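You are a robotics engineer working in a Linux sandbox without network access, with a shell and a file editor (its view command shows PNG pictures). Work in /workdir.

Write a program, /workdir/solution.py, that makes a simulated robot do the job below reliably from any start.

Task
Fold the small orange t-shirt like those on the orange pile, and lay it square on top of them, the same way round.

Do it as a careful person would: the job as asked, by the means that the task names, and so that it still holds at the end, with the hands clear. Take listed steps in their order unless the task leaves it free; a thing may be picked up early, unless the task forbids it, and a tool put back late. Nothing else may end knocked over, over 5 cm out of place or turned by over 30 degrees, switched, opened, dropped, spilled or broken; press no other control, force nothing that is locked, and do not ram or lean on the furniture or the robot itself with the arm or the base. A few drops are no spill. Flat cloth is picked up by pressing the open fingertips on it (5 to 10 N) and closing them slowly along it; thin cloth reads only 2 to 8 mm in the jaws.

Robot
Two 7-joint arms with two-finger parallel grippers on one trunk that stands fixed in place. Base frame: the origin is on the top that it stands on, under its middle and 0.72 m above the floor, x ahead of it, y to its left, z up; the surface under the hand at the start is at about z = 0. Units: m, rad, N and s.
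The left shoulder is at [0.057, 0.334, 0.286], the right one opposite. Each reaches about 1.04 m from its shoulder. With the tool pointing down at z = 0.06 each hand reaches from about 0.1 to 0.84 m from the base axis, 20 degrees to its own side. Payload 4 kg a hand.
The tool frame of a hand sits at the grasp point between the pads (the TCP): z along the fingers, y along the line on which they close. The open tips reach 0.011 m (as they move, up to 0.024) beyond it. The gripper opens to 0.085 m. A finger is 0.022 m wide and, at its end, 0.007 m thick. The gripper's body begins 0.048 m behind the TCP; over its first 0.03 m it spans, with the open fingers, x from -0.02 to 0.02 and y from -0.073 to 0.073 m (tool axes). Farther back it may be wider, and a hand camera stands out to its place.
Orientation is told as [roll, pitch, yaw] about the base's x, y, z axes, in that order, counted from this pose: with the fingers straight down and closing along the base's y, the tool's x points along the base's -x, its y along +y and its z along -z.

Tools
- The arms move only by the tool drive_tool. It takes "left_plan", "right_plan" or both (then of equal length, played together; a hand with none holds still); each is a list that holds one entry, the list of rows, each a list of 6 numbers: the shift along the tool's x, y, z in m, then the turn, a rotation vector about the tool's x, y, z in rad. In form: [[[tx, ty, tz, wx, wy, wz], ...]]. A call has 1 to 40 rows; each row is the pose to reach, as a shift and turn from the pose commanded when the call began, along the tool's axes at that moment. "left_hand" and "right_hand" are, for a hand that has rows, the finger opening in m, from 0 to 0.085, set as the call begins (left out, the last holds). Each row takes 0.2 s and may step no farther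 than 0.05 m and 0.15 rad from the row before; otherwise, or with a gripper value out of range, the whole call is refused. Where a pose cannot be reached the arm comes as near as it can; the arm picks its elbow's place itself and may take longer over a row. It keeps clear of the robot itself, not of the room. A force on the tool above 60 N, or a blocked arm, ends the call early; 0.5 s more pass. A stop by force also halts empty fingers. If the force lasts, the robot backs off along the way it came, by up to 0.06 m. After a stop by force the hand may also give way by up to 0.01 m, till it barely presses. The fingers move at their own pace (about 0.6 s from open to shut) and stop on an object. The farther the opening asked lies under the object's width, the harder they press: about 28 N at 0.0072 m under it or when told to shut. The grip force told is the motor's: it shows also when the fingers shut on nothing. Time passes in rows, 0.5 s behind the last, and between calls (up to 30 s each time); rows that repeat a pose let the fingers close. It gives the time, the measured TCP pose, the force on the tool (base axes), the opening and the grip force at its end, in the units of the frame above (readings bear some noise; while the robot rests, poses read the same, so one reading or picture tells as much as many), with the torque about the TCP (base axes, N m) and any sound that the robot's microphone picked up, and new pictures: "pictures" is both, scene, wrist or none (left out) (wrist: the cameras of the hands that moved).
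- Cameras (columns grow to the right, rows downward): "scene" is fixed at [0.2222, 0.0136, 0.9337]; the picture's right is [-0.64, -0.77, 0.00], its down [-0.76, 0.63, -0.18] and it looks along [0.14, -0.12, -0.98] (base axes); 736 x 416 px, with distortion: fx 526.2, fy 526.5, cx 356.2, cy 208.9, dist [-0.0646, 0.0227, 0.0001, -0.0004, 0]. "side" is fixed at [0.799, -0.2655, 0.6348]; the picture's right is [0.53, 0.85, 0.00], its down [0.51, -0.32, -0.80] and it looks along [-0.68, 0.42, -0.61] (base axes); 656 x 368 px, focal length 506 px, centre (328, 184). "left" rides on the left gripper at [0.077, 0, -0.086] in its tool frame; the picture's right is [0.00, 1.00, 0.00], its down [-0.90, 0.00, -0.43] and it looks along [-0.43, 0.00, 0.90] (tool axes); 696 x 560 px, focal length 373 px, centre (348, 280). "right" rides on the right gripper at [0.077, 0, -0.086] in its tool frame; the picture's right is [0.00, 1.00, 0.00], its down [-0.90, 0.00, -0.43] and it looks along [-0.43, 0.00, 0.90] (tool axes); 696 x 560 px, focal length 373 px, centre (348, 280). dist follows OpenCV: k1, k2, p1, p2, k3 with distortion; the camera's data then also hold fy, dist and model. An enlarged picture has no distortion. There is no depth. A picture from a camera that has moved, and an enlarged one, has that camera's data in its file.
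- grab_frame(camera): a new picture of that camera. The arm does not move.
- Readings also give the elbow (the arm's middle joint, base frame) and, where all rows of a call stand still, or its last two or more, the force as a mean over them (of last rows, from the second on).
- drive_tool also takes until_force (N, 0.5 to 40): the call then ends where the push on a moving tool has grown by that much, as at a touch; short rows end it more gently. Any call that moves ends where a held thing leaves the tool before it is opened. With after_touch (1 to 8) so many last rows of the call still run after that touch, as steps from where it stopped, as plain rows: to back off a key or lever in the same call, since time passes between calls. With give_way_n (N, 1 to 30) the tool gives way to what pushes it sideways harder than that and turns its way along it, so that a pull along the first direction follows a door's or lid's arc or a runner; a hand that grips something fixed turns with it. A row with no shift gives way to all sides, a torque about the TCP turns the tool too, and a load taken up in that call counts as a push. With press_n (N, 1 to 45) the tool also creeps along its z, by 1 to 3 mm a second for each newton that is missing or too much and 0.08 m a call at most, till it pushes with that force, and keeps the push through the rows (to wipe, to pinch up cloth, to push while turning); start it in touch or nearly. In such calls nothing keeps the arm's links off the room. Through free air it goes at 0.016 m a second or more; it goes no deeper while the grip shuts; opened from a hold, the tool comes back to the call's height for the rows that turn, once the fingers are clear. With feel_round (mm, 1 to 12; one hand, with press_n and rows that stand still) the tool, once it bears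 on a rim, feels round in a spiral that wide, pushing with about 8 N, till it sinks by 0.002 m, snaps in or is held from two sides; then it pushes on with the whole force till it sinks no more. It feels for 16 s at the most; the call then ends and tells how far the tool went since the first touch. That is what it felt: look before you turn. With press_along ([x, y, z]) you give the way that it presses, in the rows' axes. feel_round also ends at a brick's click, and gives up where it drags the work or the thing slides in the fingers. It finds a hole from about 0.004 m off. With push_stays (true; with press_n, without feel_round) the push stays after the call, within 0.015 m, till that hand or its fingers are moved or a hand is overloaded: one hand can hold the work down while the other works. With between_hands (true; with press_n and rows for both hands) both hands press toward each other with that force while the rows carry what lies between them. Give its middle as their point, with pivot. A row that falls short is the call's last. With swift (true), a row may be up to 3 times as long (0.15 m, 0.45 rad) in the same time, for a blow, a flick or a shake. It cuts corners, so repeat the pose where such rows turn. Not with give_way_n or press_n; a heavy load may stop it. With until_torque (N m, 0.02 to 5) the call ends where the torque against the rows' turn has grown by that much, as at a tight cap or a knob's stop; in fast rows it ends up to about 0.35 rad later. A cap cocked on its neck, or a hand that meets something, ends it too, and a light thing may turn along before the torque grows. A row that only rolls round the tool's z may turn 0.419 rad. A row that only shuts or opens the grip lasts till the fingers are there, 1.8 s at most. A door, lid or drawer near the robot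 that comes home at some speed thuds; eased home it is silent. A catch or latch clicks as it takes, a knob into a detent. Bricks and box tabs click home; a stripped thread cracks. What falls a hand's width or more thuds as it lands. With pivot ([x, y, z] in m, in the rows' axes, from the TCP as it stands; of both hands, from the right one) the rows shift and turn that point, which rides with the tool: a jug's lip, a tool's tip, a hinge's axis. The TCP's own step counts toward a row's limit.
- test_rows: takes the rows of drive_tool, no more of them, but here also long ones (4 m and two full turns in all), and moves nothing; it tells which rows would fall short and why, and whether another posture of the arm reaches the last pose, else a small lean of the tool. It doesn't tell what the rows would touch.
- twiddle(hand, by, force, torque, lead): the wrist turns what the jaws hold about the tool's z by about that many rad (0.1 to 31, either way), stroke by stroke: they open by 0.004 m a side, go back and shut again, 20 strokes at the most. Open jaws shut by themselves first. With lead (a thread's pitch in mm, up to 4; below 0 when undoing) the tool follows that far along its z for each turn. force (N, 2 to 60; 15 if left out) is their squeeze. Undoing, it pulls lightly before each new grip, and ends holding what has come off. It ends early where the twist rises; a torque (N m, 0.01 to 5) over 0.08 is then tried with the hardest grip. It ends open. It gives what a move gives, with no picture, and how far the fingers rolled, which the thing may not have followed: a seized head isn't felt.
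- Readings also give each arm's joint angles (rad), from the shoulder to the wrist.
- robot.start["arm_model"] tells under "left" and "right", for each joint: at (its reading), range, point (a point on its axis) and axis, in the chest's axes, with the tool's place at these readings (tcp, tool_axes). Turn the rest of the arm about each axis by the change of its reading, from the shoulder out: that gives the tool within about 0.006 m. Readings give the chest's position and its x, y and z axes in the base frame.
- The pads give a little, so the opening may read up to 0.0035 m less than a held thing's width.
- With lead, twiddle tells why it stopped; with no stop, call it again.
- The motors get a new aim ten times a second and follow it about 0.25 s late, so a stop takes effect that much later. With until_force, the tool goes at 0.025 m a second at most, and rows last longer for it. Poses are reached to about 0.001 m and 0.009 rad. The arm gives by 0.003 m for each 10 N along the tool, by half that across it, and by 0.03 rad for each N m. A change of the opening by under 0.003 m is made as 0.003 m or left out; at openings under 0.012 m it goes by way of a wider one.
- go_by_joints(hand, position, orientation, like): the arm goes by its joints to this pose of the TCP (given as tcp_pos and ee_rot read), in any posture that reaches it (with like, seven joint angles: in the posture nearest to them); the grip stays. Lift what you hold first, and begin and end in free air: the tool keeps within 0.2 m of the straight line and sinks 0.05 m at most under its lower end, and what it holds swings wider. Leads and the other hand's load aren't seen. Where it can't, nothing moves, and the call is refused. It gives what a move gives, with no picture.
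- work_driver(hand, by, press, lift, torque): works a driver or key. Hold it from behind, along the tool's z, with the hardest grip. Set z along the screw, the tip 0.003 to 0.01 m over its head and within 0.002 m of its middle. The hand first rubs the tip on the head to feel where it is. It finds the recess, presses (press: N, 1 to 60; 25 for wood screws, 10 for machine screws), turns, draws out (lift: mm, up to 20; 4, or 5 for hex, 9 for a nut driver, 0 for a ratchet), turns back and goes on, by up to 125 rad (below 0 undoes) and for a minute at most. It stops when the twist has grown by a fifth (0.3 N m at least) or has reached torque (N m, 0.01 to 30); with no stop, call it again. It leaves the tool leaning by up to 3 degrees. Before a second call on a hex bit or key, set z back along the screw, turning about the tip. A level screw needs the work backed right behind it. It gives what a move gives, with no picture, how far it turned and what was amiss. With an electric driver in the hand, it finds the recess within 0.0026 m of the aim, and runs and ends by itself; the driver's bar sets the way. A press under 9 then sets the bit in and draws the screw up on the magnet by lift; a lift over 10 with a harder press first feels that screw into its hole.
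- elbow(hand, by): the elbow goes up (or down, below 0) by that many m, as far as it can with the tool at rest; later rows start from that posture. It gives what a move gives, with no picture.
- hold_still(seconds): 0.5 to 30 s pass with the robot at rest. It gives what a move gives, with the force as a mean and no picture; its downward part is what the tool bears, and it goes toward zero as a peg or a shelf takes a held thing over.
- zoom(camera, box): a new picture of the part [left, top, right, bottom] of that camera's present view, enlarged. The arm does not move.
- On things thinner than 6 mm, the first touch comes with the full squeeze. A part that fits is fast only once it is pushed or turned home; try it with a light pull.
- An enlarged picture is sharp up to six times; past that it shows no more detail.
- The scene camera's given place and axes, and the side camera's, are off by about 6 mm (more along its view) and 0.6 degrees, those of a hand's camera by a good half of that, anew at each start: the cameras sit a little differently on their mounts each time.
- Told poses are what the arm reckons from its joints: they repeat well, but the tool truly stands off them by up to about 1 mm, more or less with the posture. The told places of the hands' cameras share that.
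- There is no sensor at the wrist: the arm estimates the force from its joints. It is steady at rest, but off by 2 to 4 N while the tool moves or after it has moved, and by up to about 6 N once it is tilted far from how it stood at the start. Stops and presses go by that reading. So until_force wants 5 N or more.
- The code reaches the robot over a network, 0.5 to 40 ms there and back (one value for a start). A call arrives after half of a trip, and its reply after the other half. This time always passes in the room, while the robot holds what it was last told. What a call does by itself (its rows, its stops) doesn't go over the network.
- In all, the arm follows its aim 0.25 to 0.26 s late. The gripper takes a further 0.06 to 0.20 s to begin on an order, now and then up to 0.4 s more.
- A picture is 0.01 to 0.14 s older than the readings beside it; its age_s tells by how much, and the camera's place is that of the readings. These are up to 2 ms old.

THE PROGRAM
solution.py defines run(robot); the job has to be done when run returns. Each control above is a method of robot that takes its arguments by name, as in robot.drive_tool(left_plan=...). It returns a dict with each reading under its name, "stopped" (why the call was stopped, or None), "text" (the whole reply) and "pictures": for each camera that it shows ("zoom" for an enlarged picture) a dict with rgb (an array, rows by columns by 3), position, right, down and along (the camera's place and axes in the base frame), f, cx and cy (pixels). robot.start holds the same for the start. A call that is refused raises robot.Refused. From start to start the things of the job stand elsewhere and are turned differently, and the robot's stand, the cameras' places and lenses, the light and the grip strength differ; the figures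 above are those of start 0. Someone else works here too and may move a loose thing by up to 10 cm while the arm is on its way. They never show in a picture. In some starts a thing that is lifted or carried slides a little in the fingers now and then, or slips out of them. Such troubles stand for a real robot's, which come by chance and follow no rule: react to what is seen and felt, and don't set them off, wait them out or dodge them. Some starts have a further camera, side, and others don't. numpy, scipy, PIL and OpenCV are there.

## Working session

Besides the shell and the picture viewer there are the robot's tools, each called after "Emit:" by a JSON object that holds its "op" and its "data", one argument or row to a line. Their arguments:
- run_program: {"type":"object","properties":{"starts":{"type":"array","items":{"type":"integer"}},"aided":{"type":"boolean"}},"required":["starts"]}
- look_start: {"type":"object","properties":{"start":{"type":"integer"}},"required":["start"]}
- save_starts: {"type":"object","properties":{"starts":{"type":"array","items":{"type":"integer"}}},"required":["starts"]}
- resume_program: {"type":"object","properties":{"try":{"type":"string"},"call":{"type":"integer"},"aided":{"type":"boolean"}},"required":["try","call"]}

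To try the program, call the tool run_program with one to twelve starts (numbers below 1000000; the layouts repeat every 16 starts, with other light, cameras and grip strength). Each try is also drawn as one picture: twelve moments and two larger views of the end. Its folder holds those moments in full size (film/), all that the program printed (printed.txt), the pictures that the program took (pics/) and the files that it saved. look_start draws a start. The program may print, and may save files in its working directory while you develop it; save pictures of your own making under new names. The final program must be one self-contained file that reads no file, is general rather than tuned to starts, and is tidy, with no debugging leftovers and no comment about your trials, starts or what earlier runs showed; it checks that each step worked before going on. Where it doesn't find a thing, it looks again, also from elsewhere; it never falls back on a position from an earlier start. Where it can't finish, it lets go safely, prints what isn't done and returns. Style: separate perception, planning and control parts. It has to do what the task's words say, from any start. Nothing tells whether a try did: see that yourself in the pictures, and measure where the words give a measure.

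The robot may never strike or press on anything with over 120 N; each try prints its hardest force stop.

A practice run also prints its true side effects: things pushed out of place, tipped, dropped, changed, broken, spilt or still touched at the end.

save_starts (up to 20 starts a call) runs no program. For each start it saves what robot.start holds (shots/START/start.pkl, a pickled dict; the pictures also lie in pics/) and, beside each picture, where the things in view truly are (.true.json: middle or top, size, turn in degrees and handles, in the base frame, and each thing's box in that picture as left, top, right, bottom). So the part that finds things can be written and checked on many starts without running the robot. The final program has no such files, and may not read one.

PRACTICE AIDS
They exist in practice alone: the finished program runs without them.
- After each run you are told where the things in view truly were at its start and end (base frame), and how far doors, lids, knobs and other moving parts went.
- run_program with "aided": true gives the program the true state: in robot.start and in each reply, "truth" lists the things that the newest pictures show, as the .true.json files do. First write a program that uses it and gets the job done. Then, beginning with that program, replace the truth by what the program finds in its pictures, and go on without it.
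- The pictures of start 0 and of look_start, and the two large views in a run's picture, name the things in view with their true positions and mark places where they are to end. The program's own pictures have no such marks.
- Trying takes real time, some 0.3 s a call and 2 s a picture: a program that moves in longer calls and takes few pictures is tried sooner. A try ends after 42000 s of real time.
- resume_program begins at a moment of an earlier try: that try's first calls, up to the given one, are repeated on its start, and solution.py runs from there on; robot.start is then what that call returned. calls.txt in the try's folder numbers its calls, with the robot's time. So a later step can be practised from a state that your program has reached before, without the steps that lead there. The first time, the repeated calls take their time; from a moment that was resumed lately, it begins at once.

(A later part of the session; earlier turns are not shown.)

```bash
cd /workdir/dev; cat s5_act.py
```

```text
# =========================================================================== control

class Hands:
    """Moves the arms, takes the pictures and feels whether cloth is held."""

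    def __init__(self, robot, planner):
        self.robot, self.planner, self.reading = robot, planner, robot.start
        self.at = {hand: self.measured(hand) for hand in HANDS}

    def measured(self, hand):
        axes = Rotation.from_euler("xyz", self.reading[hand + "_ee_rot"]).as_matrix() @ TOOL_DOWN
        return Way.of_tool(np.array(self.reading[hand + "_tcp_pos"]), axes)

    @property
    def joints(self):
        return {hand: np.array(self.reading[hand + "_joint angles"]) for hand in HANDS}

    def holds(self, hands, least=THIN.least):
        return all(least < self.reading[hand + "_width"] < 0.025 for hand in hands)

    def view(self, camera):
        balls = self.planner.balls(self.joints, {hand: self.reading[hand + "_width"] for hand in HANDS})
        return View(self.reading["pictures"][camera], *balls)

    def send(self, rows, opening, **options):
        """One call with these rows; gives how far the hands then are from each of them."""
        for hand, ways in rows.items():
            tcp, axes = tool_poses([self.at[hand]] + ways)
            turns = Rotation.from_matrix(axes[0].T @ axes[1:]).as_rotvec()
            options[hand + "_plan"] = [np.hstack([(tcp[1:] - tcp[0]) @ axes[0], turns]).tolist()]
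            if opening is not None:
                options[hand + "_hand"] = opening
        self.reading = self.robot.drive_tool(**options)
        now = {hand: self.measured(hand) for hand in rows}
        return np.max([[norm(way.tip - now[hand].tip) + 0.15 * abs(wrap(way.yaw - now[hand].yaw))
                        + 0.15 * norm(way.lean - now[hand].lean) for way in ways] for hand, ways in rows.items()], 0)

    def play(self, rows, opening=None, patience=0, **options):
        """Plays rows for one or both hands, and tells how many of them were reached. `patience` is how often to go
        on from a row that has fallen a little short."""
        count, done = len(next(iter(rows.values()))), 0
        while done < count:
            lead = in_rows({hand: [self.at[hand], ways[done]] for hand, ways in rows.items()})
            batch = {hand: (lead[hand] + ways[done + 1:])[:40] for hand, ways in rows.items()}
            misses = self.send(batch, opening, **options)
            arrived = not self.reading["stopped"] and misses[-1] < 0.022
            reached = len(misses) - 1 if arrived else int(np.argmin(misses))
            for hand, ways in batch.items():
                goal, now = ways[reached], self.measured(hand)
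                self.at[hand] = goal if arrived else now.but(yaw=goal.yaw + wrap(now.yaw - goal.yaw))
            done += max(0, reached + 1 - len(next(iter(lead.values()))))
            patience -= not arrived
            if not arrived and (patience < 0 or self.reading["stopped"] or misses[reached] > 0.035):
                return done
            done += 1
        return count

    def drive(self, routes, opening=None, **options):
        rows = in_rows({hand: [self.at[hand]] + list(route) for hand, route in routes.items()})
        return self.play(rows, opening, **options) == len(next(iter(rows.values())))

    def by_joints(self, hand, way, posture):
        """Goes to a pose by the joints; tells whether the robot found a way."""
        if np.abs(posture - self.joints[hand]).max() < 0.02:
            return True
        (tcp,), (axes,) = tool_poses([way])
        try:
            self.reading = self.robot.go_by_joints(
                hand=hand, position=tcp.tolist(), like=posture.tolist(),
                orientation=Rotation.from_matrix(axes @ TOOL_DOWN).as_euler("xyz").tolist())
        except self.robot.Refused:
            return False
        self.at[hand] = self.measured(hand)
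        if self.reading["stopped"] or norm(self.at[hand].tip - way.tip) > 0.01:
            raise Setback(f"the {hand} arm was stopped on its way")
        self.at[hand] = way
        return True

    def by_rows(self, hand, way, posture):
        return self.drive({hand: self.planner.glide(hand, self.at[hand], way, self.joints, posture)[0]}, patience=4)

    def jump(self, hand, way, posture):
        """Goes by the joints. Close to its own parts the robot finds no such way; the hand then goes by its place
        at the side, and by rows where it must."""
        if self.by_joints(hand, way, posture):
            return
        aside = self.planner.parked(hand, self.joints)
        if not self.by_joints(hand, *aside):
            self.by_rows(hand, *aside)
        if self.by_joints(hand, way, posture):
            return
        back, like = self.planner.glide(hand, way, aside[0].but(yaw=way.yaw), {**self.joints, hand: posture}, posture)
        self.by_joints(hand, back[-1], like)
        if not self.by_rows(hand, way, posture):
            self.planner.barred[hand].append(way.tip)
            raise Setback(f"the {hand} arm found no way")

    def travel(self, goals):
        for move in self.planner.sequence(goals, self.joints):
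            self.jump(*move)

    def look(self, wanted, height, not_from=()):
        """Looks at points of the table with the camera of one hand; gives that hand and its view."""
        hand, goals = self.planner.viewpoint(wanted, height, self.joints, not_from)
        self.travel(goals)
        self.drive({hand: [self.at[hand]]}, OPEN, pictures="wrist")
        return hand, self.view(hand)

    def look_beside(self, hand):
        """A second view from a little to the side, with the camera turned as before."""
        here, arm = self.at[hand], self.planner.arms[hand]
        ways = [here.but(xy=here.tip[:2] + side * 0.13 * left_of(heading(here.yaw))) for side in (-1, 1)]
        cost = lambda way: arm.follow(self.joints[hand][None], in_rows({hand: [here, way]})[hand])[1][0]
        self.drive({hand: [min(ways, key=lambda way: cost(way) + self.planner.strain(hand, way.tip[:2]))]})
        self.drive({hand: [self.at[hand]]}, pictures="wrist")
        return self.view(hand)

    def hover(self, plan):
        """Brings the hands over the spots that they are to pinch; gives their views."""
        self.travel({hand: (plan.approach[hand], plan.postures[hand]) if hand in plan.approach
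                     else self.planner.parked(hand, self.joints) for hand in HANDS})
        for hand, way in plan.over.items():
            self.at[hand] = self.at[hand].but(yaw=way.yaw + wrap(self.at[hand].yaw - way.yaw))
        if not self.drive({hand: [way] for hand, way in plan.over.items()}, plan.grip.bite, pictures="wrist"):
            raise Setback("the hands did not get over the cloth")
        return {hand: self.view(hand) for hand in plan.over}

    def pinch(self, spots, grip):
        """Presses the open fingertips on the cloth and closes them along it."""
        bite = grip.bite
        depth = {hand: way.tip[2] + 0.001 + 0.009 * np.sin(norm(way.lean)) for hand, way in spots.items()}
        pressed = lambda hand: spots[hand].but(z=depth[hand] - fingertip_drop(bite), step=0.012)
        if not self.drive({hand: [way.but(z=way.tip[2] + 0.05), way.but(z=way.tip[2] + 0.02), pressed(hand)]
                           for hand, way in spots.items()}):
            raise Setback("the fingers did not get down to the cloth")
        for _ in range(4):
            light = [hand for hand in spots if self.reading[hand + "_wrist_force"][2] < 3.0]
            if light:
                depth.update({hand: depth[hand] - 0.002 for hand in light})
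                self.drive({hand: [pressed(hand)] for hand in light})
        self.drive({hand: [way.but(z=depth[hand])] * 2 for hand, way in spots.items()}, 0.0)
        if not self.holds(spots, grip.least):
            raise Setback("the pinch caught too little cloth")

    def carry(self, routes):
        """Follows the routes with the cloth, and feels for it where it hangs and at the end. After a slip or a stop
        high up, it is brought back down the same way."""
        rows = in_rows({hand: [self.at[hand]] + route for hand, route in routes.items()})
        heights = np.array([way.tip[2] for way in next(iter(rows.values()))])
        hung = np.flatnonzero(heights > heights.max() - 1e-6)[-1] + 1
        done = 0
        for stop in [hung, len(heights)] if heights.max() > 0.22 else [len(heights)]:
            done += self.play({hand: ways[done:stop] for hand, ways in rows.items()}, patience=8)
            held = self.holds(routes)
            if done == stop and held:
                continue
            if held and not self.reading["stopped"]:
                for hand, ways in rows.items():
                    self.planner.barred[hand].append(ways[done].tip)
            if done > 1 and heights[done - 1] > heights[-1] + 0.06:
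                self.drive({hand: ways[done - 1::-1] for hand, ways in rows.items()}, patience=8)
            raise Setback("the arms did not get through" if held else "the cloth slipped from the fingers")

    def let_go(self, hands):
        """Opens the fingers a little and lifts them clear, from wherever they are."""
        for _ in range(3):
            if self.drive({hand: [self.at[hand]] * 2 + [self.at[hand].but(z=max(self.at[hand].tip[2], HOVER))]
                           for hand in hands}, LOOSE):
                return

    def carry_out(self, plan):
        try:
            self.pinch(plan.pinch, plan.grip)
            self.carry(plan.carry)
        except (Setback, self.robot.Refused):
            self.let_go(plan.pinch)
            raise
        if not self.drive({hand: [self.at[hand]] * 2 + ways for hand, ways in plan.retreat.items()}, LOOSE):
            self.let_go(plan.pinch)


LAY_OUT, FOLD_SIDE, FOLD_HEM, TRANSFER = "lay it out", "fold a side in", "fold the hem up", "lay it on the pile"
# A planned step: its name, its plan, and the kind of hold or the side that it takes.
Step = namedtuple("Step", "name plan detail", defaults=[None])


class Job:
    """Looks, picks the next step from what is seen, and has the hands take it."""
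    STEPS, ATTEMPT = 50, 14      # how many steps the job may take, and how many a fresh attempt needs
    SEARCH = [(0.35, 0.0), (0.35, 0.4), (0.35, -0.4), (0.6, 0.2), (0.6, -0.2), (0.12, 0.18), (0.12, -0.18),
              (0.1, 0.6), (0.1, -0.6)]
    SHIFTS = np.array([(0.0, 0.0), (0.04, 0.04), (-0.04, -0.04)])        # for more looks at the pile

    def __init__(self, robot):
        self.table = TableTop()
        self.planner = Planner(robot.start, self.table)
        self.hands = Hands(robot, self.planner)
        self.steps_left, self.done = self.STEPS, False
        self.pile = None
        self.sites = []              # the places at which the shirt can be folded
        self.angle = None            # how the shirt is turned, from the first fold on
        self.folded = []             # the sides that have been folded in since it lay flat
        self.misses = 0              # how often in a row the hands have failed to take a step
        self.expected = None         # points that the shirt is expected to cover
        self.last_ends = []          # where the hands last let go
        self.holds = []              # the kinds of hold by which it has been laid out
        self.refused = 0             # how often it lay flat, but not well enough to be folded
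        self.on_pile = False         # whether it has been laid on the pile, or has fallen there
        self.doubted = False         # whether the last step was given up on a closer look
        self.leads = []
        for camera in sorted(robot.start["pictures"], key=lambda name: (name in HANDS, name == "scene")):
            view = self.hands.view(camera)
            self.table.update(from_above([view]))
            self.leads += [patch for patch in patches_on(from_above([view], 0.02)) if norm(patch.shape.middle) < 0.85]

    # ----------------------------------------------------------------------- looking

    def spots_to_search(self, liking):
        spots = []
        for spot in [patch.shape.middle for patch in sorted(self.leads, key=liking)] + list(np.array(self.SEARCH)):
            if all(norm(spot - other) > 0.1 for other in spots):
                spots.append(spot)
        return spots

    def measure_pile(self, spot):
        hand, view = self.hands.look(spot + disc(0.17, 0.04), 0.3)
        return Pile([view, self.hands.look_beside(hand)], spot)

    def find_pile(self):
        spots = self.spots_to_search(lambda patch: (patch.print_at is None, -patch.shape.area))
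        spots = (list(self.pile.box.middle + self.SHIFTS) if self.pile else []) + spots
        for _ in range(len(spots) + 3):
            if not spots:
                break
            try:
                pile = self.measure_pile(spots.pop(0))
            except Setback:
                continue
            if pile.top < 0.018:         # a single shirt
                continue
            if pile.seen.whole and pile.box:
                if self.pile and norm(pile.box.middle - self.pile.box.middle) > 0.03:
                    self.sites = []
                self.pile = pile
                return
            spots.insert(0 if not pile.seen.whole else len(spots), pile.seen.shape.middle)
        raise Setback("the pile was not found")

    def survey(self, wanted):
        """The shirt as seen from above, with more looks while a part of it is out of sight; or None."""
        views, patch = [], None
        while len(views) < 3 and (not views or (patch and not patch.whole)):
            height = np.clip(0.9 * np.ptp(wanted, axis=0).max(), 0.32, 0.46)
            views.insert(0, self.hands.look(wanted, height, [view.position for view in views])[1])
            if np.mean(views[0].labels_at(self.pile.box.inside[None], self.pile.top) == TABLE) > 0.05:
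                self.find_pile()
            labels = from_above(views, pile=self.pile)
            patch = next((patch for patch in patches_on(labels) if patch.shape.area > 0.012), None)
            if patch and not patch.whole:
                wanted = (patch.cut[::4, None] + disc(0.06, 0.04)).reshape(-1, 2)
                if len(views) == 1:
                    wanted = np.vstack([wanted[::3], evenly(patch.shape.outline, 0.02)])
        if self.angle is None:
            self.table.update(labels, patch)
        return patch

    def find_shirt(self):
        spots = [spot for spot in self.spots_to_search(lambda patch: -patch.shape.area)
                 if self.pile.box.beyond(spot) > 0.02]
        for wanted in [self.expected] * (self.expected is not None) + [spot + disc(0.26, 0.05) for spot in spots]:
            patch = self.survey(wanted)
            if patch:
                self.expected = patch.shape.middle + disc(0.26, 0.05)
                return patch
        self.on_pile = True
        raise Setback("the shirt was not found on the table")

    def still_there(self, plan, patch, views):
        """Whether the hovering hands see the cloth where the survey saw it."""
        steps = np.arange(-0.06, 0.06, 0.003)
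        for hand, view in views.items():
            points = plan.pinch[hand].tip[:2] + np.stack(np.meshgrid(steps, steps), -1)
            labels, inside = view.labels_at(points, 0.004), patch.shape.distance(points)
            missing, extra = (labels == TABLE) & (inside < -0.012), (labels == CLOTH) & (inside > 0.016)
            if np.mean(missing | (extra & (self.pile.box.beyond(points) > 0.03))) > 0.06:
                return False
        return True

    def lies_square(self, stack):
        """Whether the top shirt of this stack lies square on the pile that was measured before."""
        frame = self.pile.box.frame
        top, (before, after) = Box(stack.seen.shape, frame.angle), (frame.local(p.seen.shape.outline) for p in (self.pile, stack))
        overhang = np.array([before.min(0) - after.min(0), after.max(0) - before.max(0)])
        aside, along = frame.local(stack.print_at) - frame.local(self.pile.print_at) - [0, PRINT_SHIFT]
        larger, turn = overhang.sum(0).max(), abs(wrap(top.frame.angle - frame.angle))
        print(f"on the pile: print off by {1000 * aside:.0f} and {1000 * along:.0f} mm, larger by {1000 * larger:.0f} mm, "
              f"overhang {1000 * overhang.max():.0f} mm, sticking out {1000 * top.sticks_out:.0f} mm, "
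              f"turned {np.degrees(turn):.0f} degrees")
        return (stack.top > self.pile.top + 0.012 and abs(aside) < 0.02 and abs(along) < 0.025 and larger < 0.027
                and overhang.max() < 0.024 and top.sticks_out < 0.015 and turn < 0.12)

    # ----------------------------------------------------------------------- deciding

    @property
    def folder(self):
        return Folder(self.planner, self.pile, self.hands.joints)

    @property
    def tucked(self):
        """Whether the sleeves hung down when the shirt was last laid out."""
        return self.holds[-1:] == ["hem"]

    def folding_sites(self):
        """The places at which the shirt can be folded. If there is none, more is asked of the arms."""
        self.sites = self.sites or self.folder.sites(SNUG)
        if not self.sites:
            self.planner.barred = {hand: [] for hand in HANDS}
            self.sites = self.folder.sites(TIGHT)
        return self.sites

    def next_fold(self, patch):
        """The step that follows the folds made so far, or None if the shirt does not lie as they should leave it."""
        shape, folder = patch.shape, self.folder
        box = Box(shape, self.angle)
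        if patch.print_at is not None or self.misses > 4 or not self.folded:
            return None
        if len(self.folded) > 1 and box.filled > 0.8 and box.sticks_out < 0.025:
            self.angle, wider = box.frame.angle, box.width - self.pile.box.width
            if abs(box.length - LENGTH) < 0.04 and -0.022 < wider < 0.02:
                return Step(FOLD_HEM, folder.hem(box.frame, end_points(shape, box, HEM_MARGIN)))
            if abs(box.length - folder.length) < 0.022 and -0.016 < wider < 0.028:
                self.find_pile()
                return Step(TRANSFER, self.folder.transfer(box.frame, box.length, end_points(shape, box, PACKET_MARGIN)))
        side = self.folded[0]
        frame, crease = half_folded(shape, self.angle, side, folder.width / 2) or (None, None)
        if frame and len(self.folded) < 3:
            self.angle = frame.angle
            return Step(FOLD_SIDE, folder.side_of(shape, frame, -side, self.tucked, crease), -side)
        return None

    def first_fold(self, patch, frame, misfit):
        """The fold of one side if the shirt lies flat on its face where it can be folded, else None.
        Each time that it is laid out anew for a small fault, a little more is let pass."""
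        if misfit > 0.025 or patch.print_at is not None:
            return None
        lenience, folder = min(self.refused, 3), self.folder
        steps = [Step(FOLD_SIDE, folder.side_of(patch.shape, frame, side, self.tucked), side) for side in (1, -1)]
        fair = min([site.cost for site in self.folding_sites()], default=np.inf) + 12 + 6 * lenience
        if misfit > 0.013 + 0.004 * lenience or not all(step.plan for step in steps) or self.misses > 3 \
                or folder.cost(frame, SNUG + 1 + lenience) >= fair:
            self.refused += 1
            return None
        self.angle, self.refused, self.folded = frame.angle, 0, []
        return max(steps, key=lambda step: step.plan.cost)

    def in_a_row(self, kind):
        return len(list(itertools.takewhile(kind.__eq__, reversed(self.holds))))

    def lay_step(self, choices, middle):
        """The step for the first of these choices of holds that the arms can carry out and have not failed at twice."""
        failed = self.misses // 2 % max(1, len(choices))
        for holds in choices[failed:] + choices[:failed]:
            sites = self.folding_sites() if holds[0].final else []
            candidates = [candidate for hold in holds
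                          for candidate in lay_candidates(hold, middle, self.planner, self.hands.joints, sites)]
            plan = self.planner.best(candidates, self.hands.joints, EASY if holds[0].pattern is None else SNUG)
            if plan:
                return Step(LAY_OUT, plan, holds[0].kind)
        raise Setback("no hold on the shirt is within reach")

    def next_lay(self, patch, collar, hem):
        """The best way to lift the shirt and lay it out again. The shoulders leave the sleeves smoothest, but a flat
        shirt is turned over by its hem, since its collar would flop back."""
        area, face_up, known = patch.shape.area, patch.print_at is not None, []
        if collar.score > np.interp(area, (0.055, 0.065, 0.088, 0.1), (1.0, 0.85, 0.5, 0.34)):
            known.append((collar.score + 0.4 - 0.3 * self.in_a_row("collar") - 0.7 * (face_up and area > 0.115), "collar", collar))
        if hem.score > np.interp(area, (0.06, 0.09), (0.8, 0.58)):
            known.append((hem.score - 0.2 * self.in_a_row("hem"), "hem", hem))
        known = sorted((choice for choice in known if choice[0] > 0.2), key=lambda choice: -choice[0])
        if all(kind in ("collar", "hem") for kind in ([None] * 7 + self.holds)[-7:]):
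            known = []
        choices = [final_holds(kind, part, face_up) for _, kind, part in known]
        choices += [passing_holds(kind, part) for _, kind, part in known]
        return self.lay_step(choices + blind_holds(patch.shape, self.last_ends, self.in_a_row("tip"))[:6], patch.shape.middle)

    def next_step(self, patch):
        if self.angle is not None:
            step = self.next_fold(patch)
            if step and step.plan:
                return step
            self.angle, self.holds = None, []
        collar, hem = find_collar(patch.shape), find_hem(patch.shape)
        frame, misfit = body_frame(patch.shape, (collar, hem))
        if misfit < 0.03 and collar.score < 0.5:
            collar = collar_by_body(patch.shape, frame)
        return self.first_fold(patch, frame, misfit) or self.next_lay(patch, collar, hem)

    # ----------------------------------------------------------------------- doing

    def carry_out(self, step):
        """Takes the planned step, and notes where the shirt should lie after it."""
        name, plan, detail = step
        if self.misses > 2:
            plan.grip = plan.grip._replace(least=THIN.least)
        if name == LAY_OUT:
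            self.holds.append(detail)
        self.hands.carry_out(plan)
        self.misses = 0
        self.last_ends, self.on_pile = [way.tip[:2] for way in plan.release.values()], name == TRANSFER
        start, end = (np.mean([way.tip[:2] for way in ways.values()], 0) for ways in (plan.pinch, plan.release))
        if name == LAY_OUT:
            hung = np.mean([route[-len(DESCENT)].tip[:2] for route in plan.carry.values()], 0)
            self.expected = end + 0.36 * (hung - end) + disc(0.28, 0.05)
        elif name == FOLD_SIDE:
            self.folded.append(detail)
        elif name == FOLD_HEM:
            self.expected = end + 0.17 * (start - end) + disc(0.17, 0.04)

    def work_on_table(self):
        patch = self.find_shirt()
        step = self.next_step(patch)
        print(step.name)
        self.misses += 1
        views = self.hands.hover(step.plan)
        self.doubted = not self.doubted and not self.still_there(step.plan, patch, views)
        if self.doubted:
            raise Setback("the shirt has been moved")
        self.carry_out(step)

    def look_at_stack(self):
        """The pile with the shirt on it, or None if no print shows there."""
        for shift in self.SHIFTS:
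            try:
                return self.measure_pile(self.pile.box.middle + shift)
            except Setback as trouble:
                print("setback:", trouble)
        return None

    def take_off_pile(self, stack):
        """Lifts the shirt off the pile by a spot well inside the pile's edges."""
        print("take it off the pile")
        box, self.angle, self.holds = self.pile.box, None, []
        spot = box.middle if stack is None else box.middle + np.clip(stack.seen.shape.middle - box.middle, -0.03, 0.03)
        seat = self.pile.top + 0.006 - 0.003 * min(self.misses, 2)
        step = self.lay_step([[Hold.by_tip(spot, axis, seat)] for axis in box.frame.axes], box.middle)
        self.misses += 1
        self.on_pile = self.misses < 4
        self.hands.hover(step.plan)
        self.carry_out(step)

    def step(self):
        """Takes one step. A shirt that lies badly on the pile is taken off only while another attempt can be made."""
        self.steps_left -= 1
        if self.pile is None:
            self.find_pile()
        if not self.on_pile:
            return self.work_on_table()
        stack = self.look_at_stack()
        self.done = stack is not None and self.lies_square(stack)
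        if self.done or self.steps_left < self.ATTEMPT:
            self.steps_left = 0
        else:
            self.take_off_pile(stack)

    def run(self):
        while self.steps_left > 0:
            try:
                self.step()
            except (Setback, self.hands.robot.Refused) as trouble:
                print("setback:", trouble)
                self.sites = []
        return self.done


def run(robot):
    print("done" if Job(robot).run() else "not done: the shirt does not lie neatly folded and square on the pile")
```

```bash
cd /workdir/dev; cat s4_plan.py
```

```text
# =========================================================================== planning: laying the shirt out

BODY = np.vstack([RIM[::5], [p for p in disc(0.35, 0.04) + [0, LENGTH / 2] if FLAT.distance(p) < -0.015]])
# The way down on which hanging cloth stays taut: the way still to go and the height, as shares of its length,
# and the share of the drag still to come.
DESCENT = ((1.0, 1.04, 1.0), (0.83, 0.94, 0.88), (0.65, 0.81, 0.7), (0.42, 0.63, 0.42), (0.13, 0.31, 0.18),
           (0.02, 0.09, 0.06), (0.0, 0.0, 0.0))
SHOULDERS = np.array([[-0.14, 0.052], [0.14, 0.052]])
FRONT = 0.22         # how far ahead the hands keep where they carry cloth past the robot
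LET_GO = 0.012       # the fingertips' height over the cloth's bed when they open


class Hold:
    """Where to pinch the shirt, and the room that it takes when laid from there. `ends` and `cover` are given in
    the frame of the lay, whose y runs from the hands to the cloth's tail. `pattern` is that frame on the pattern,
    where that is known; `final` tells that the shirt should come to lie flat on its face; `outward` is the direction
    of the corner that a single hand takes; `seat` is the height at which the spots lie."""

    def __init__(self, kind, spots, span, cover, drop, drag, pattern=None, final=False, cost=0.0, outward=None, seat=0.0):
        self.kind, self.spots, self.cover, self.drop, self.drag = kind, np.array(spots), cover, drop, drag
        self.pattern, self.final, self.cost, self.outward, self.seat = pattern, final, cost, outward, seat
        self.ends = np.array([[-span / 2, 0], [span / 2, 0]])[:len(spots)]

    @classmethod
    def by_pattern(cls, kind, spots, points, final):
        if left_of(points[1] - points[0]) @ (FLAT.middle - points[0]) < 0:
            spots, points = spots[::-1], points[::-1]
        frame = Frame(points.mean(0), angle_of(points[1] - points[0]))
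        cover, span = frame.local(BODY), max(norm(spots[1] - spots[0]), norm(points[1] - points[0]))
        drooping = excess(SHOULDERS[1, 0], np.abs(points[:, 0])).sum()
        return cls(kind, spots, span, cover, cover[:, 1].max(), 0.05, frame, final, 60 * drooping)

    @classmethod
    def by_tip(cls, spot, outward, seat=0.0):
        return cls("tip", [spot], 0.0, trapezium(0.1, 0.26, 0.47), 0.5, 0.15, outward=outward, seat=seat)

    @classmethod
    def by_ends(cls, spots):
        span = norm(spots[1] - spots[0])
        drop = np.interp(span, (0.34, 0.46), (0.42, 0.33))
        return cls("ends", spots, span, trapezium(span + 0.06, 0.25, drop - 0.02), drop, 0.12)


def trapezium(near_width, far_width, length):
    return np.array([(across * np.interp(y, (0, length), (near_width, far_width)), y)
                     for across in np.linspace(-0.5, 0.5, 9) for y in np.linspace(-0.03, length, 11)])


def final_holds(kind, part, face_up):
    """The holds from which the shirt is laid on its face."""
    return [Hold.by_pattern(kind, spots, points * (MIRROR if face_up else 1), True) for spots, points in part.handles]


def passing_holds(kind, part):
    """Holds from which the shirt is laid either side up, to be taken by its shoulders next."""
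    return [Hold.by_pattern(kind, spots, points * side, False) for spots, points in part.handles for side in (1, MIRROR)]


def blind_holds(shape, last_ends, hangs):
    """Holds at corners of a shirt whose lie is not understood, best first. It is hung by one corner and laid, which
    brings another corner to its far end; once both ends are true corners, it is taken by the two. `hangs` tells how
    often in a row it has hung by one corner."""
    tips = [(point - 0.014 * outward, outward, sharp) for point, outward, sharp in shape.tips()]
    held = lambda spot: any(norm(spot - end) < 0.06 for end in last_ends)
    found = []
    for spot, outward, sharp in tips:
        far = norm(spot - (last_ends[0] if hangs else shape.middle))
        found.append((sharp + 0.7 * far - 0.2 * held(spot), [Hold.by_tip(spot, outward)]))
    least_span, least_sharp = (0.43, 0.66) if hangs == 1 else (0.35, 0.62)
    for (a, _, sharp_a), (b, _, sharp_b) in itertools.combinations(tips if hangs else [], 2):
        if norm(a - b) > least_span and min(sharp_a, sharp_b) > least_sharp:
            found.append((sharp_a + sharp_b + 1.5 * norm(a - b), [Hold.by_ends([a, b]), Hold.by_ends([b, a])]))
    return [holds for _, holds in sorted(found, key=lambda choice: -choice[0])]


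def taut_descent(drop, drag, comb=0.0):
    """The way down for cloth that hangs this far: (way still to go, height over its bed). The open fingers then go
    on by `comb`, to smooth the pleat that they held."""
    return [(way * drop + pull * drag, height * drop) for way, height, pull in DESCENT] + [(-comb, 0.0)]


def carry_routes(hands, spots, ends, tail, descent, middle, lines=None, seat=0.0, bed=0.0, lean=(0.0, 0.0)):
    """Routes that lift cloth by these spots till it hangs free, and lay it down with the hands ending at `ends`
    and the cloth behind them in the direction `tail`. `lines` are a single hand's yaw before and after."""
    order = np.array([1 if hand == "left" else -1 for hand in hands]) * (len(hands) - 1)
    if lines is None:
        lines = [wrap(angle_of(order @ pair) - np.pi / 2) + np.pi / 2 for pair in (spots, ends)]
    spans = norm(spots[0] - spots[-1]), norm(ends[0] - ends[-1])
    start, end, drop = spots.mean(0), ends.mean(0), descent[0][1]
    lifted, hung = start + 0.7 * (middle - start), end + tail * descent[0][0]
    stations = [(start, seat, 0.0), (start + 0.25 * (middle - start), seat + 0.35 * drop, 0.0), (lifted, seat + drop, 0.0)]
    count = max(2, int(np.ceil(abs(lines[1] - lines[0]) / 0.5)))
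    stations += [(lifted + share * (hung - lifted), drop + max(seat, bed) + 0.04, share)
                 for share in np.arange(1, count + 1) / count]
    stations += [(end + tail * way, bed + LET_GO + height, 1.0) for way, height in descent]
    routes = {hand: [] for hand in hands}
    for centre, z, share in stations:
        line, span = np.interp(share, (0, 1), lines), np.interp(share, (0, 1), spans)
        tips = centre + np.outer(order, span / 2 * heading(line))
        if 0 < share < 1:
            tips[:, 0] += min(0.12, max(excess(FRONT, tips[:, 0]) * (np.abs(tips[:, 1]) < 0.48)))
        for hand, tip in zip(hands, tips):
            routes[hand].append(Way(tip, z, line, lean))
    return routes


def free_origins(table):
    origins = MAP[::10, ::10].reshape(-1, 2)
    return origins[table.room(origins) > 0.015].astype(float)


def cramped(table, points):
    """A rough cost of pinching so near to the table's edge or to other things."""
    return (excess(0.035, table.room(points)) ** 2 + excess(0.055, table.clearance(points)) ** 2) / 0.014 ** 2


def hemmed_in(table, points):
    """A milder cost that keeps the hands well away from both where there is room."""
    return 0.5 * excess(0.12, table.room(points)) + 30 * excess(0.085, table.clearance(points))


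def overlap(table, points):
    """A rough cost of cloth coming to lie at these points."""
    return np.clip(1 - table.room(points) / 0.03, 0, 2.5) ** 2


def brushing(table, points):
    """A further cost where cloth at these points would drag other things along."""
    return 0.3 * (table.clearance(points) < 0.02)


def blocked(planner, points):
    """A rough cost of the robot standing where cloth should lie."""
    return (excess(0.005, planner.beside_robot(points).min(0)) / 0.012) ** 2


def shoulder_cost(planner, spots, joints):
    """What it would cost to lift the shirt by these spots, with the hands either way round."""
    plans = [planner.plan({hand: route[:2] for hand, route in carry_routes(
        hands, spots, spots, np.zeros(2), taut_descent(0.38, 0.0), spots.mean(0)).items()}, joints, EASY)
        for hands in itertools.permutations(HANDS)]
    return sum(0.4 * plan.cost if plan else 5.0 for plan in plans) + 10 * (not any(plans))


def lay_candidates(hold, middle, planner, joints, sites):
    """Places on the table for the shirt, with the routes that lay it there. A final lay goes to one of the sites."""
    table, far = planner.table, hold.cover[hold.cover[:, 1] > 0.8 * hold.drop]
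    if hold.final:
        places = [(site.frame.angle + hold.pattern.angle, site.frame.place([hold.pattern.origin]), site.cost) for site in sites]
    else:
        places = [(angle, free_origins(table), 0.0) for angle in np.arange(24) * np.pi / 12]
    found = []
    for angle, origins, cost in places:
        turn = Frame((0, 0), angle)
        placed = lambda points: origins + turn.place(points)[:, None]
        ends, hung = placed(hold.ends), placed(hold.ends + [0, hold.drop + hold.drag])
        cost = cost + 0.02 * overlap(table, placed(far + [0, hold.drag])).sum(0)
        cost += hold.cost + (cramped(table, ends) + hemmed_in(table, ends)).sum(0)
        if not hold.final:
            cost += 0.1 * overlap(table, placed(hold.cover)).sum(0) + blocked(planner, placed(hold.cover))
            cost += brushing(table, placed(np.vstack([hold.cover, far + [0, 0.7 * hold.drag]]))).sum(0)
        if hold.pattern is None:
            reach = np.minimum(*[planner.strain(hand, placed(far[::3])) for hand in HANDS])
            cost += np.minimum(6, reach + 0.3 * cramped(table, placed(far[::3]))).mean(0)
        elif not hold.final:
            shoulders = placed(hold.pattern.local(SHOULDERS))
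            cost += (cramped(table, shoulders).sum(0) + 0.3 * overlap(table, placed(hold.pattern.local(COLLAR_RIM[::8]))).sum(0)
                     + sum(np.minimum(5, planner.pair_strain(*pair)) for pair in (shoulders, shoulders[::-1])))
        for hands in itertools.permutations(HANDS, len(hold.spots)):
            if len(hands) == 1:
                total = cost + sum(weight * planner.strain(hands[0], points[0])
                                   for weight, points in ((1, hold.spots), (1, ends), (0.5, hung)))
                lines = [(angle_of(hold.outward), angle_of(hold.outward) + wrap(angle + spin - angle_of(hold.outward)))
                         for spin in (np.pi / 2, np.pi)]
            else:
                left, right = hands.index("left"), hands.index("right")
                total = cost + sum(weight * planner.pair_strain(points[left], points[right])
                                   for weight, points in ((1, hold.spots), (1, ends), (0.5, hung)))
                lines = [None]
            i, sequel = np.argmin(total), None
            if hold.pattern is not None and not hold.final:
                sequel = partial(shoulder_cost, planner, shoulders[:, i], joints)
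            for line in lines:
                routes = carry_routes(hands, hold.spots, ends[:, i], turn.axes[1], taut_descent(hold.drop, hold.drag),
                                      middle, line, hold.seat)
                spin = routes[hands[0]][-1].yaw - routes[hands[0]][0].yaw
                found.append(Candidate(total[i] + 0.1 * (len(hands) * spin) ** 2, routes, sequel))
    return found


# =========================================================================== planning: folding

SLEEVE, SIDE_HEM = np.array([0.225, 0.103]), np.array([HALF_WIDTH - 0.008, LENGTH - 0.016])
SIDES = np.array([[-1.0, 0.0], [1.0, 0.0]])
# The way over a fold on which the cloth stays taut without being dragged: the distance before the crease and the
# height, as shares of the flap's length. The fingers open before the last of these.
ARC = ((0.85, 0.22), (0.6, 0.5), (0.15, 0.75), (-0.2, 0.7), (-0.6, 0.36), (-0.88, 0.08), (-1.0, 0.0), (-1.0, 0.3))
# How much of a flap's length the pinch and the crease take up: of the first side, the second side and the hem.
FIRST_CREEP, SECOND_CREEP, HEM_CREEP = 0.022, 0.014, 0.027
TUCK = 0.009         # and how much more of a sleeve that has hung down and lies tucked in
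LAY_CREEP = 0.02     # how much farther than the fingers the pinched cloth comes to lie
HEM_SHORT = 0.08     # how much shorter than the packet its hem's layer hangs
PACKET_DRAG = 0.075  # how far the packet trails as it is laid
HEM_MARGIN = 0.015   # how far from its sides the strip is taken by the hem
PACKET_MARGIN = 0.03  # and the packet by its fold

Site = namedtuple("Site", "cost frame")


class Folder:
    """Plans the folds that give the shirt the size of those on the pile, and the move onto it. The shirt is folded
    narrower at its hem, which spreads when the packet hangs."""

    def __init__(self, planner, pile, joints):
        self.planner, self.pile, self.joints = planner, pile, joints
        self.creases = pile.box.width / 2 + np.array([0.0, -0.008])     # from the middle, at the sleeve and the hem
        self.width, self.length = self.creases.sum(), pile.box.length - 0.003

    def fold(self, spots, landings, bed):
        """Takes edges up at these spots and over to where they are to land."""
        routes = []
        for spot, landing in zip(spots, landings):
            half, yaw = (spot - landing) / 2, angle_of(spot - landing) + np.pi / 2
            routes.append([Way(spot, 0.0, yaw)] + [
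                Way(landing + half * (1 + way), (bed + LET_GO) * min(1, 1.5 - way) + height * norm(half), yaw, step=0.035)
                for way, height in ARC])
        return self.planner.best([Candidate(0.1 * sum(map(self.planner.strain, hands, spots)), dict(zip(hands, routes)))
                                  for hands in itertools.permutations(HANDS)], self.joints, TIGHT)

    def side(self, frame, points, creases, creep=FIRST_CREEP):
        """Folds the side with these points in, along a line that passes them this far from the shirt's middle.
        A sleeve that lies at the table's edge is taken farther in."""
        points, side = points.copy(), np.sign(points[0, 0])
        inward = np.outer(np.arange(0.0, excess(abs(points[0, 0]), 0.19) + 0.001, 0.005), [-side, 0.0])
        points[0] += inward[np.argmin(cramped(self.planner.table, frame.place(points[0] + inward)) + 40 * norm(inward))]
        landings = np.column_stack([side * (2 * creases + creep) - points[:, 0], points[:, 1]])
        return self.fold(frame.place(points), frame.place(landings), 0.003)

    def side_of(self, shape, frame, side, tucked, first_crease=None):
        """Folds a side in by its sleeve and its hem corner; the second one at an even distance from the first."""
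        points = np.array([sleeve_end(shape, frame, side) - [0.011 * side, 0],
                           frame.local(corner_spot(shape, frame, SIDE_HEM * [side, 1])[0])])
        tuck = np.array([TUCK * tucked, 0.0])
        if first_crease is None:
            return self.side(frame, points, self.creases, FIRST_CREEP + tuck)
        off = np.polyval(first_crease, points[:, 1]) - self.creases
        return self.side(frame, points, self.creases - np.clip(0.5 * off, -0.008, 0.008), SECOND_CREEP + tuck)

    def hem(self, frame, points):
        """Folds the strip's lower half up by these points of its hem."""
        spots = points - [0, THIN.inset]
        landings = spots * [1, -1] + [0, 2 * self.length + HEM_CREEP]
        return self.fold(frame.place(spots), frame.place(landings), 0.008)

    def transfer(self, frame, length, points):
        """Takes the packet by these points of its fold, or a little farther apart, and lays it face up on the pile.
        The way down is that for the hem's layer, which is the shorter one and comes to lie underneath."""
        box, descent, candidates = self.pile.box, taut_descent(length - HEM_SHORT, PACKET_DRAG, 0.022), []
        descent.insert(0, (descent[0][0] + 0.02, length - 0.012))
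        for hands, wider in itertools.product(itertools.permutations(HANDS), (0.0, 0.01)):
            spots = points + SIDES * wider - [0, THICK.inset]
            ends = box.frame.place(spots * MIRROR + [0, (box.length - length) / 2 - LAY_CREEP])
            candidates.append(Candidate(150 * wider, carry_routes(
                hands, frame.place(spots), ends, -box.frame.axes[1], descent,
                frame.place([0, length / 2]), bed=self.pile.top + 0.02, lean=-THICK.tilt * frame.axes[1])))
        plan = self.planner.best(candidates, self.joints, TIGHT)
        if plan:
            plan.grip = THICK
        return plan

    def cost(self, frame, limit):
        """What the folds and the move to the pile would cost the arms, for a shirt lying flat in this frame."""
        steps = [partial(self.side, frame, np.array([SLEEVE, SIDE_HEM]) * side, self.creases) for side in (1, MIRROR)]
        steps += [partial(self.hem, frame, SIDES * (self.creases[1] - HEM_MARGIN) + [0, LENGTH]),
                  partial(self.transfer, frame, self.length, SIDES * (self.width / 2 - PACKET_MARGIN) + [0, self.length])]
        cost = 0.0
        for step in steps[::-1]:
            plan = step()
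            if plan is None or plan.cost > limit:
                return np.inf
            cost += plan.cost
        return cost

    def sites(self, limit):
        """The best places at which to lay the shirt flat for folding."""
        table, strain, origins = self.planner.table, self.planner.pair_strain, free_origins(self.planner.table)
        pairs = [np.array([SLEEVE - [0.02, 0], SIDE_HEM]) * side for side in (1, MIRROR)]
        pairs += [SIDES * (self.width / 2 - HEM_MARGIN) + [0, y] for y in (LENGTH, 2 * self.length + HEM_CREEP - LENGTH)]
        weights, rough = np.where(np.abs(BODY[:, 0]) > HALF_WIDTH + 0.02, 0.03, 0.12), []
        for angle in np.arange(48) * np.pi / 24:
            placed = lambda points: origins + Frame((0, 0), angle).place(points)[:, None]
            room = weights @ overlap(table, placed(BODY)) + 0.5 * cramped(table, placed(np.vstack(pairs))).sum(0)
            room += blocked(self.planner, placed(np.clip(RIM[::3], -0.2, [0.2, LENGTH])))
            cost = room + 0.3 * sum(np.minimum(strain(a, b), strain(b, a)) for a, b in map(placed, pairs))
            cost += 2 * np.cos(angle) ** 2 + 3 * excess(np.cos(angle - self.pile.box.frame.angle), 0.3)
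            for _ in range(3):
                i = np.argmin(cost)
                rough.append((cost[i], room[i], Frame(origins[i], angle)))
                cost = np.where(norm(origins - origins[i]) < 0.035, np.inf, cost)
        found = []
        for cost, room, frame in sorted(rough, key=lambda place: place[0])[:60]:
            if len(found) > 15 or (len(found) > 5 and cost > min(site.cost for site in found) + 3):
                break
            found += [site for site in [Site(room + self.cost(frame, limit), frame)] if np.isfinite(site.cost)]
        return found
```

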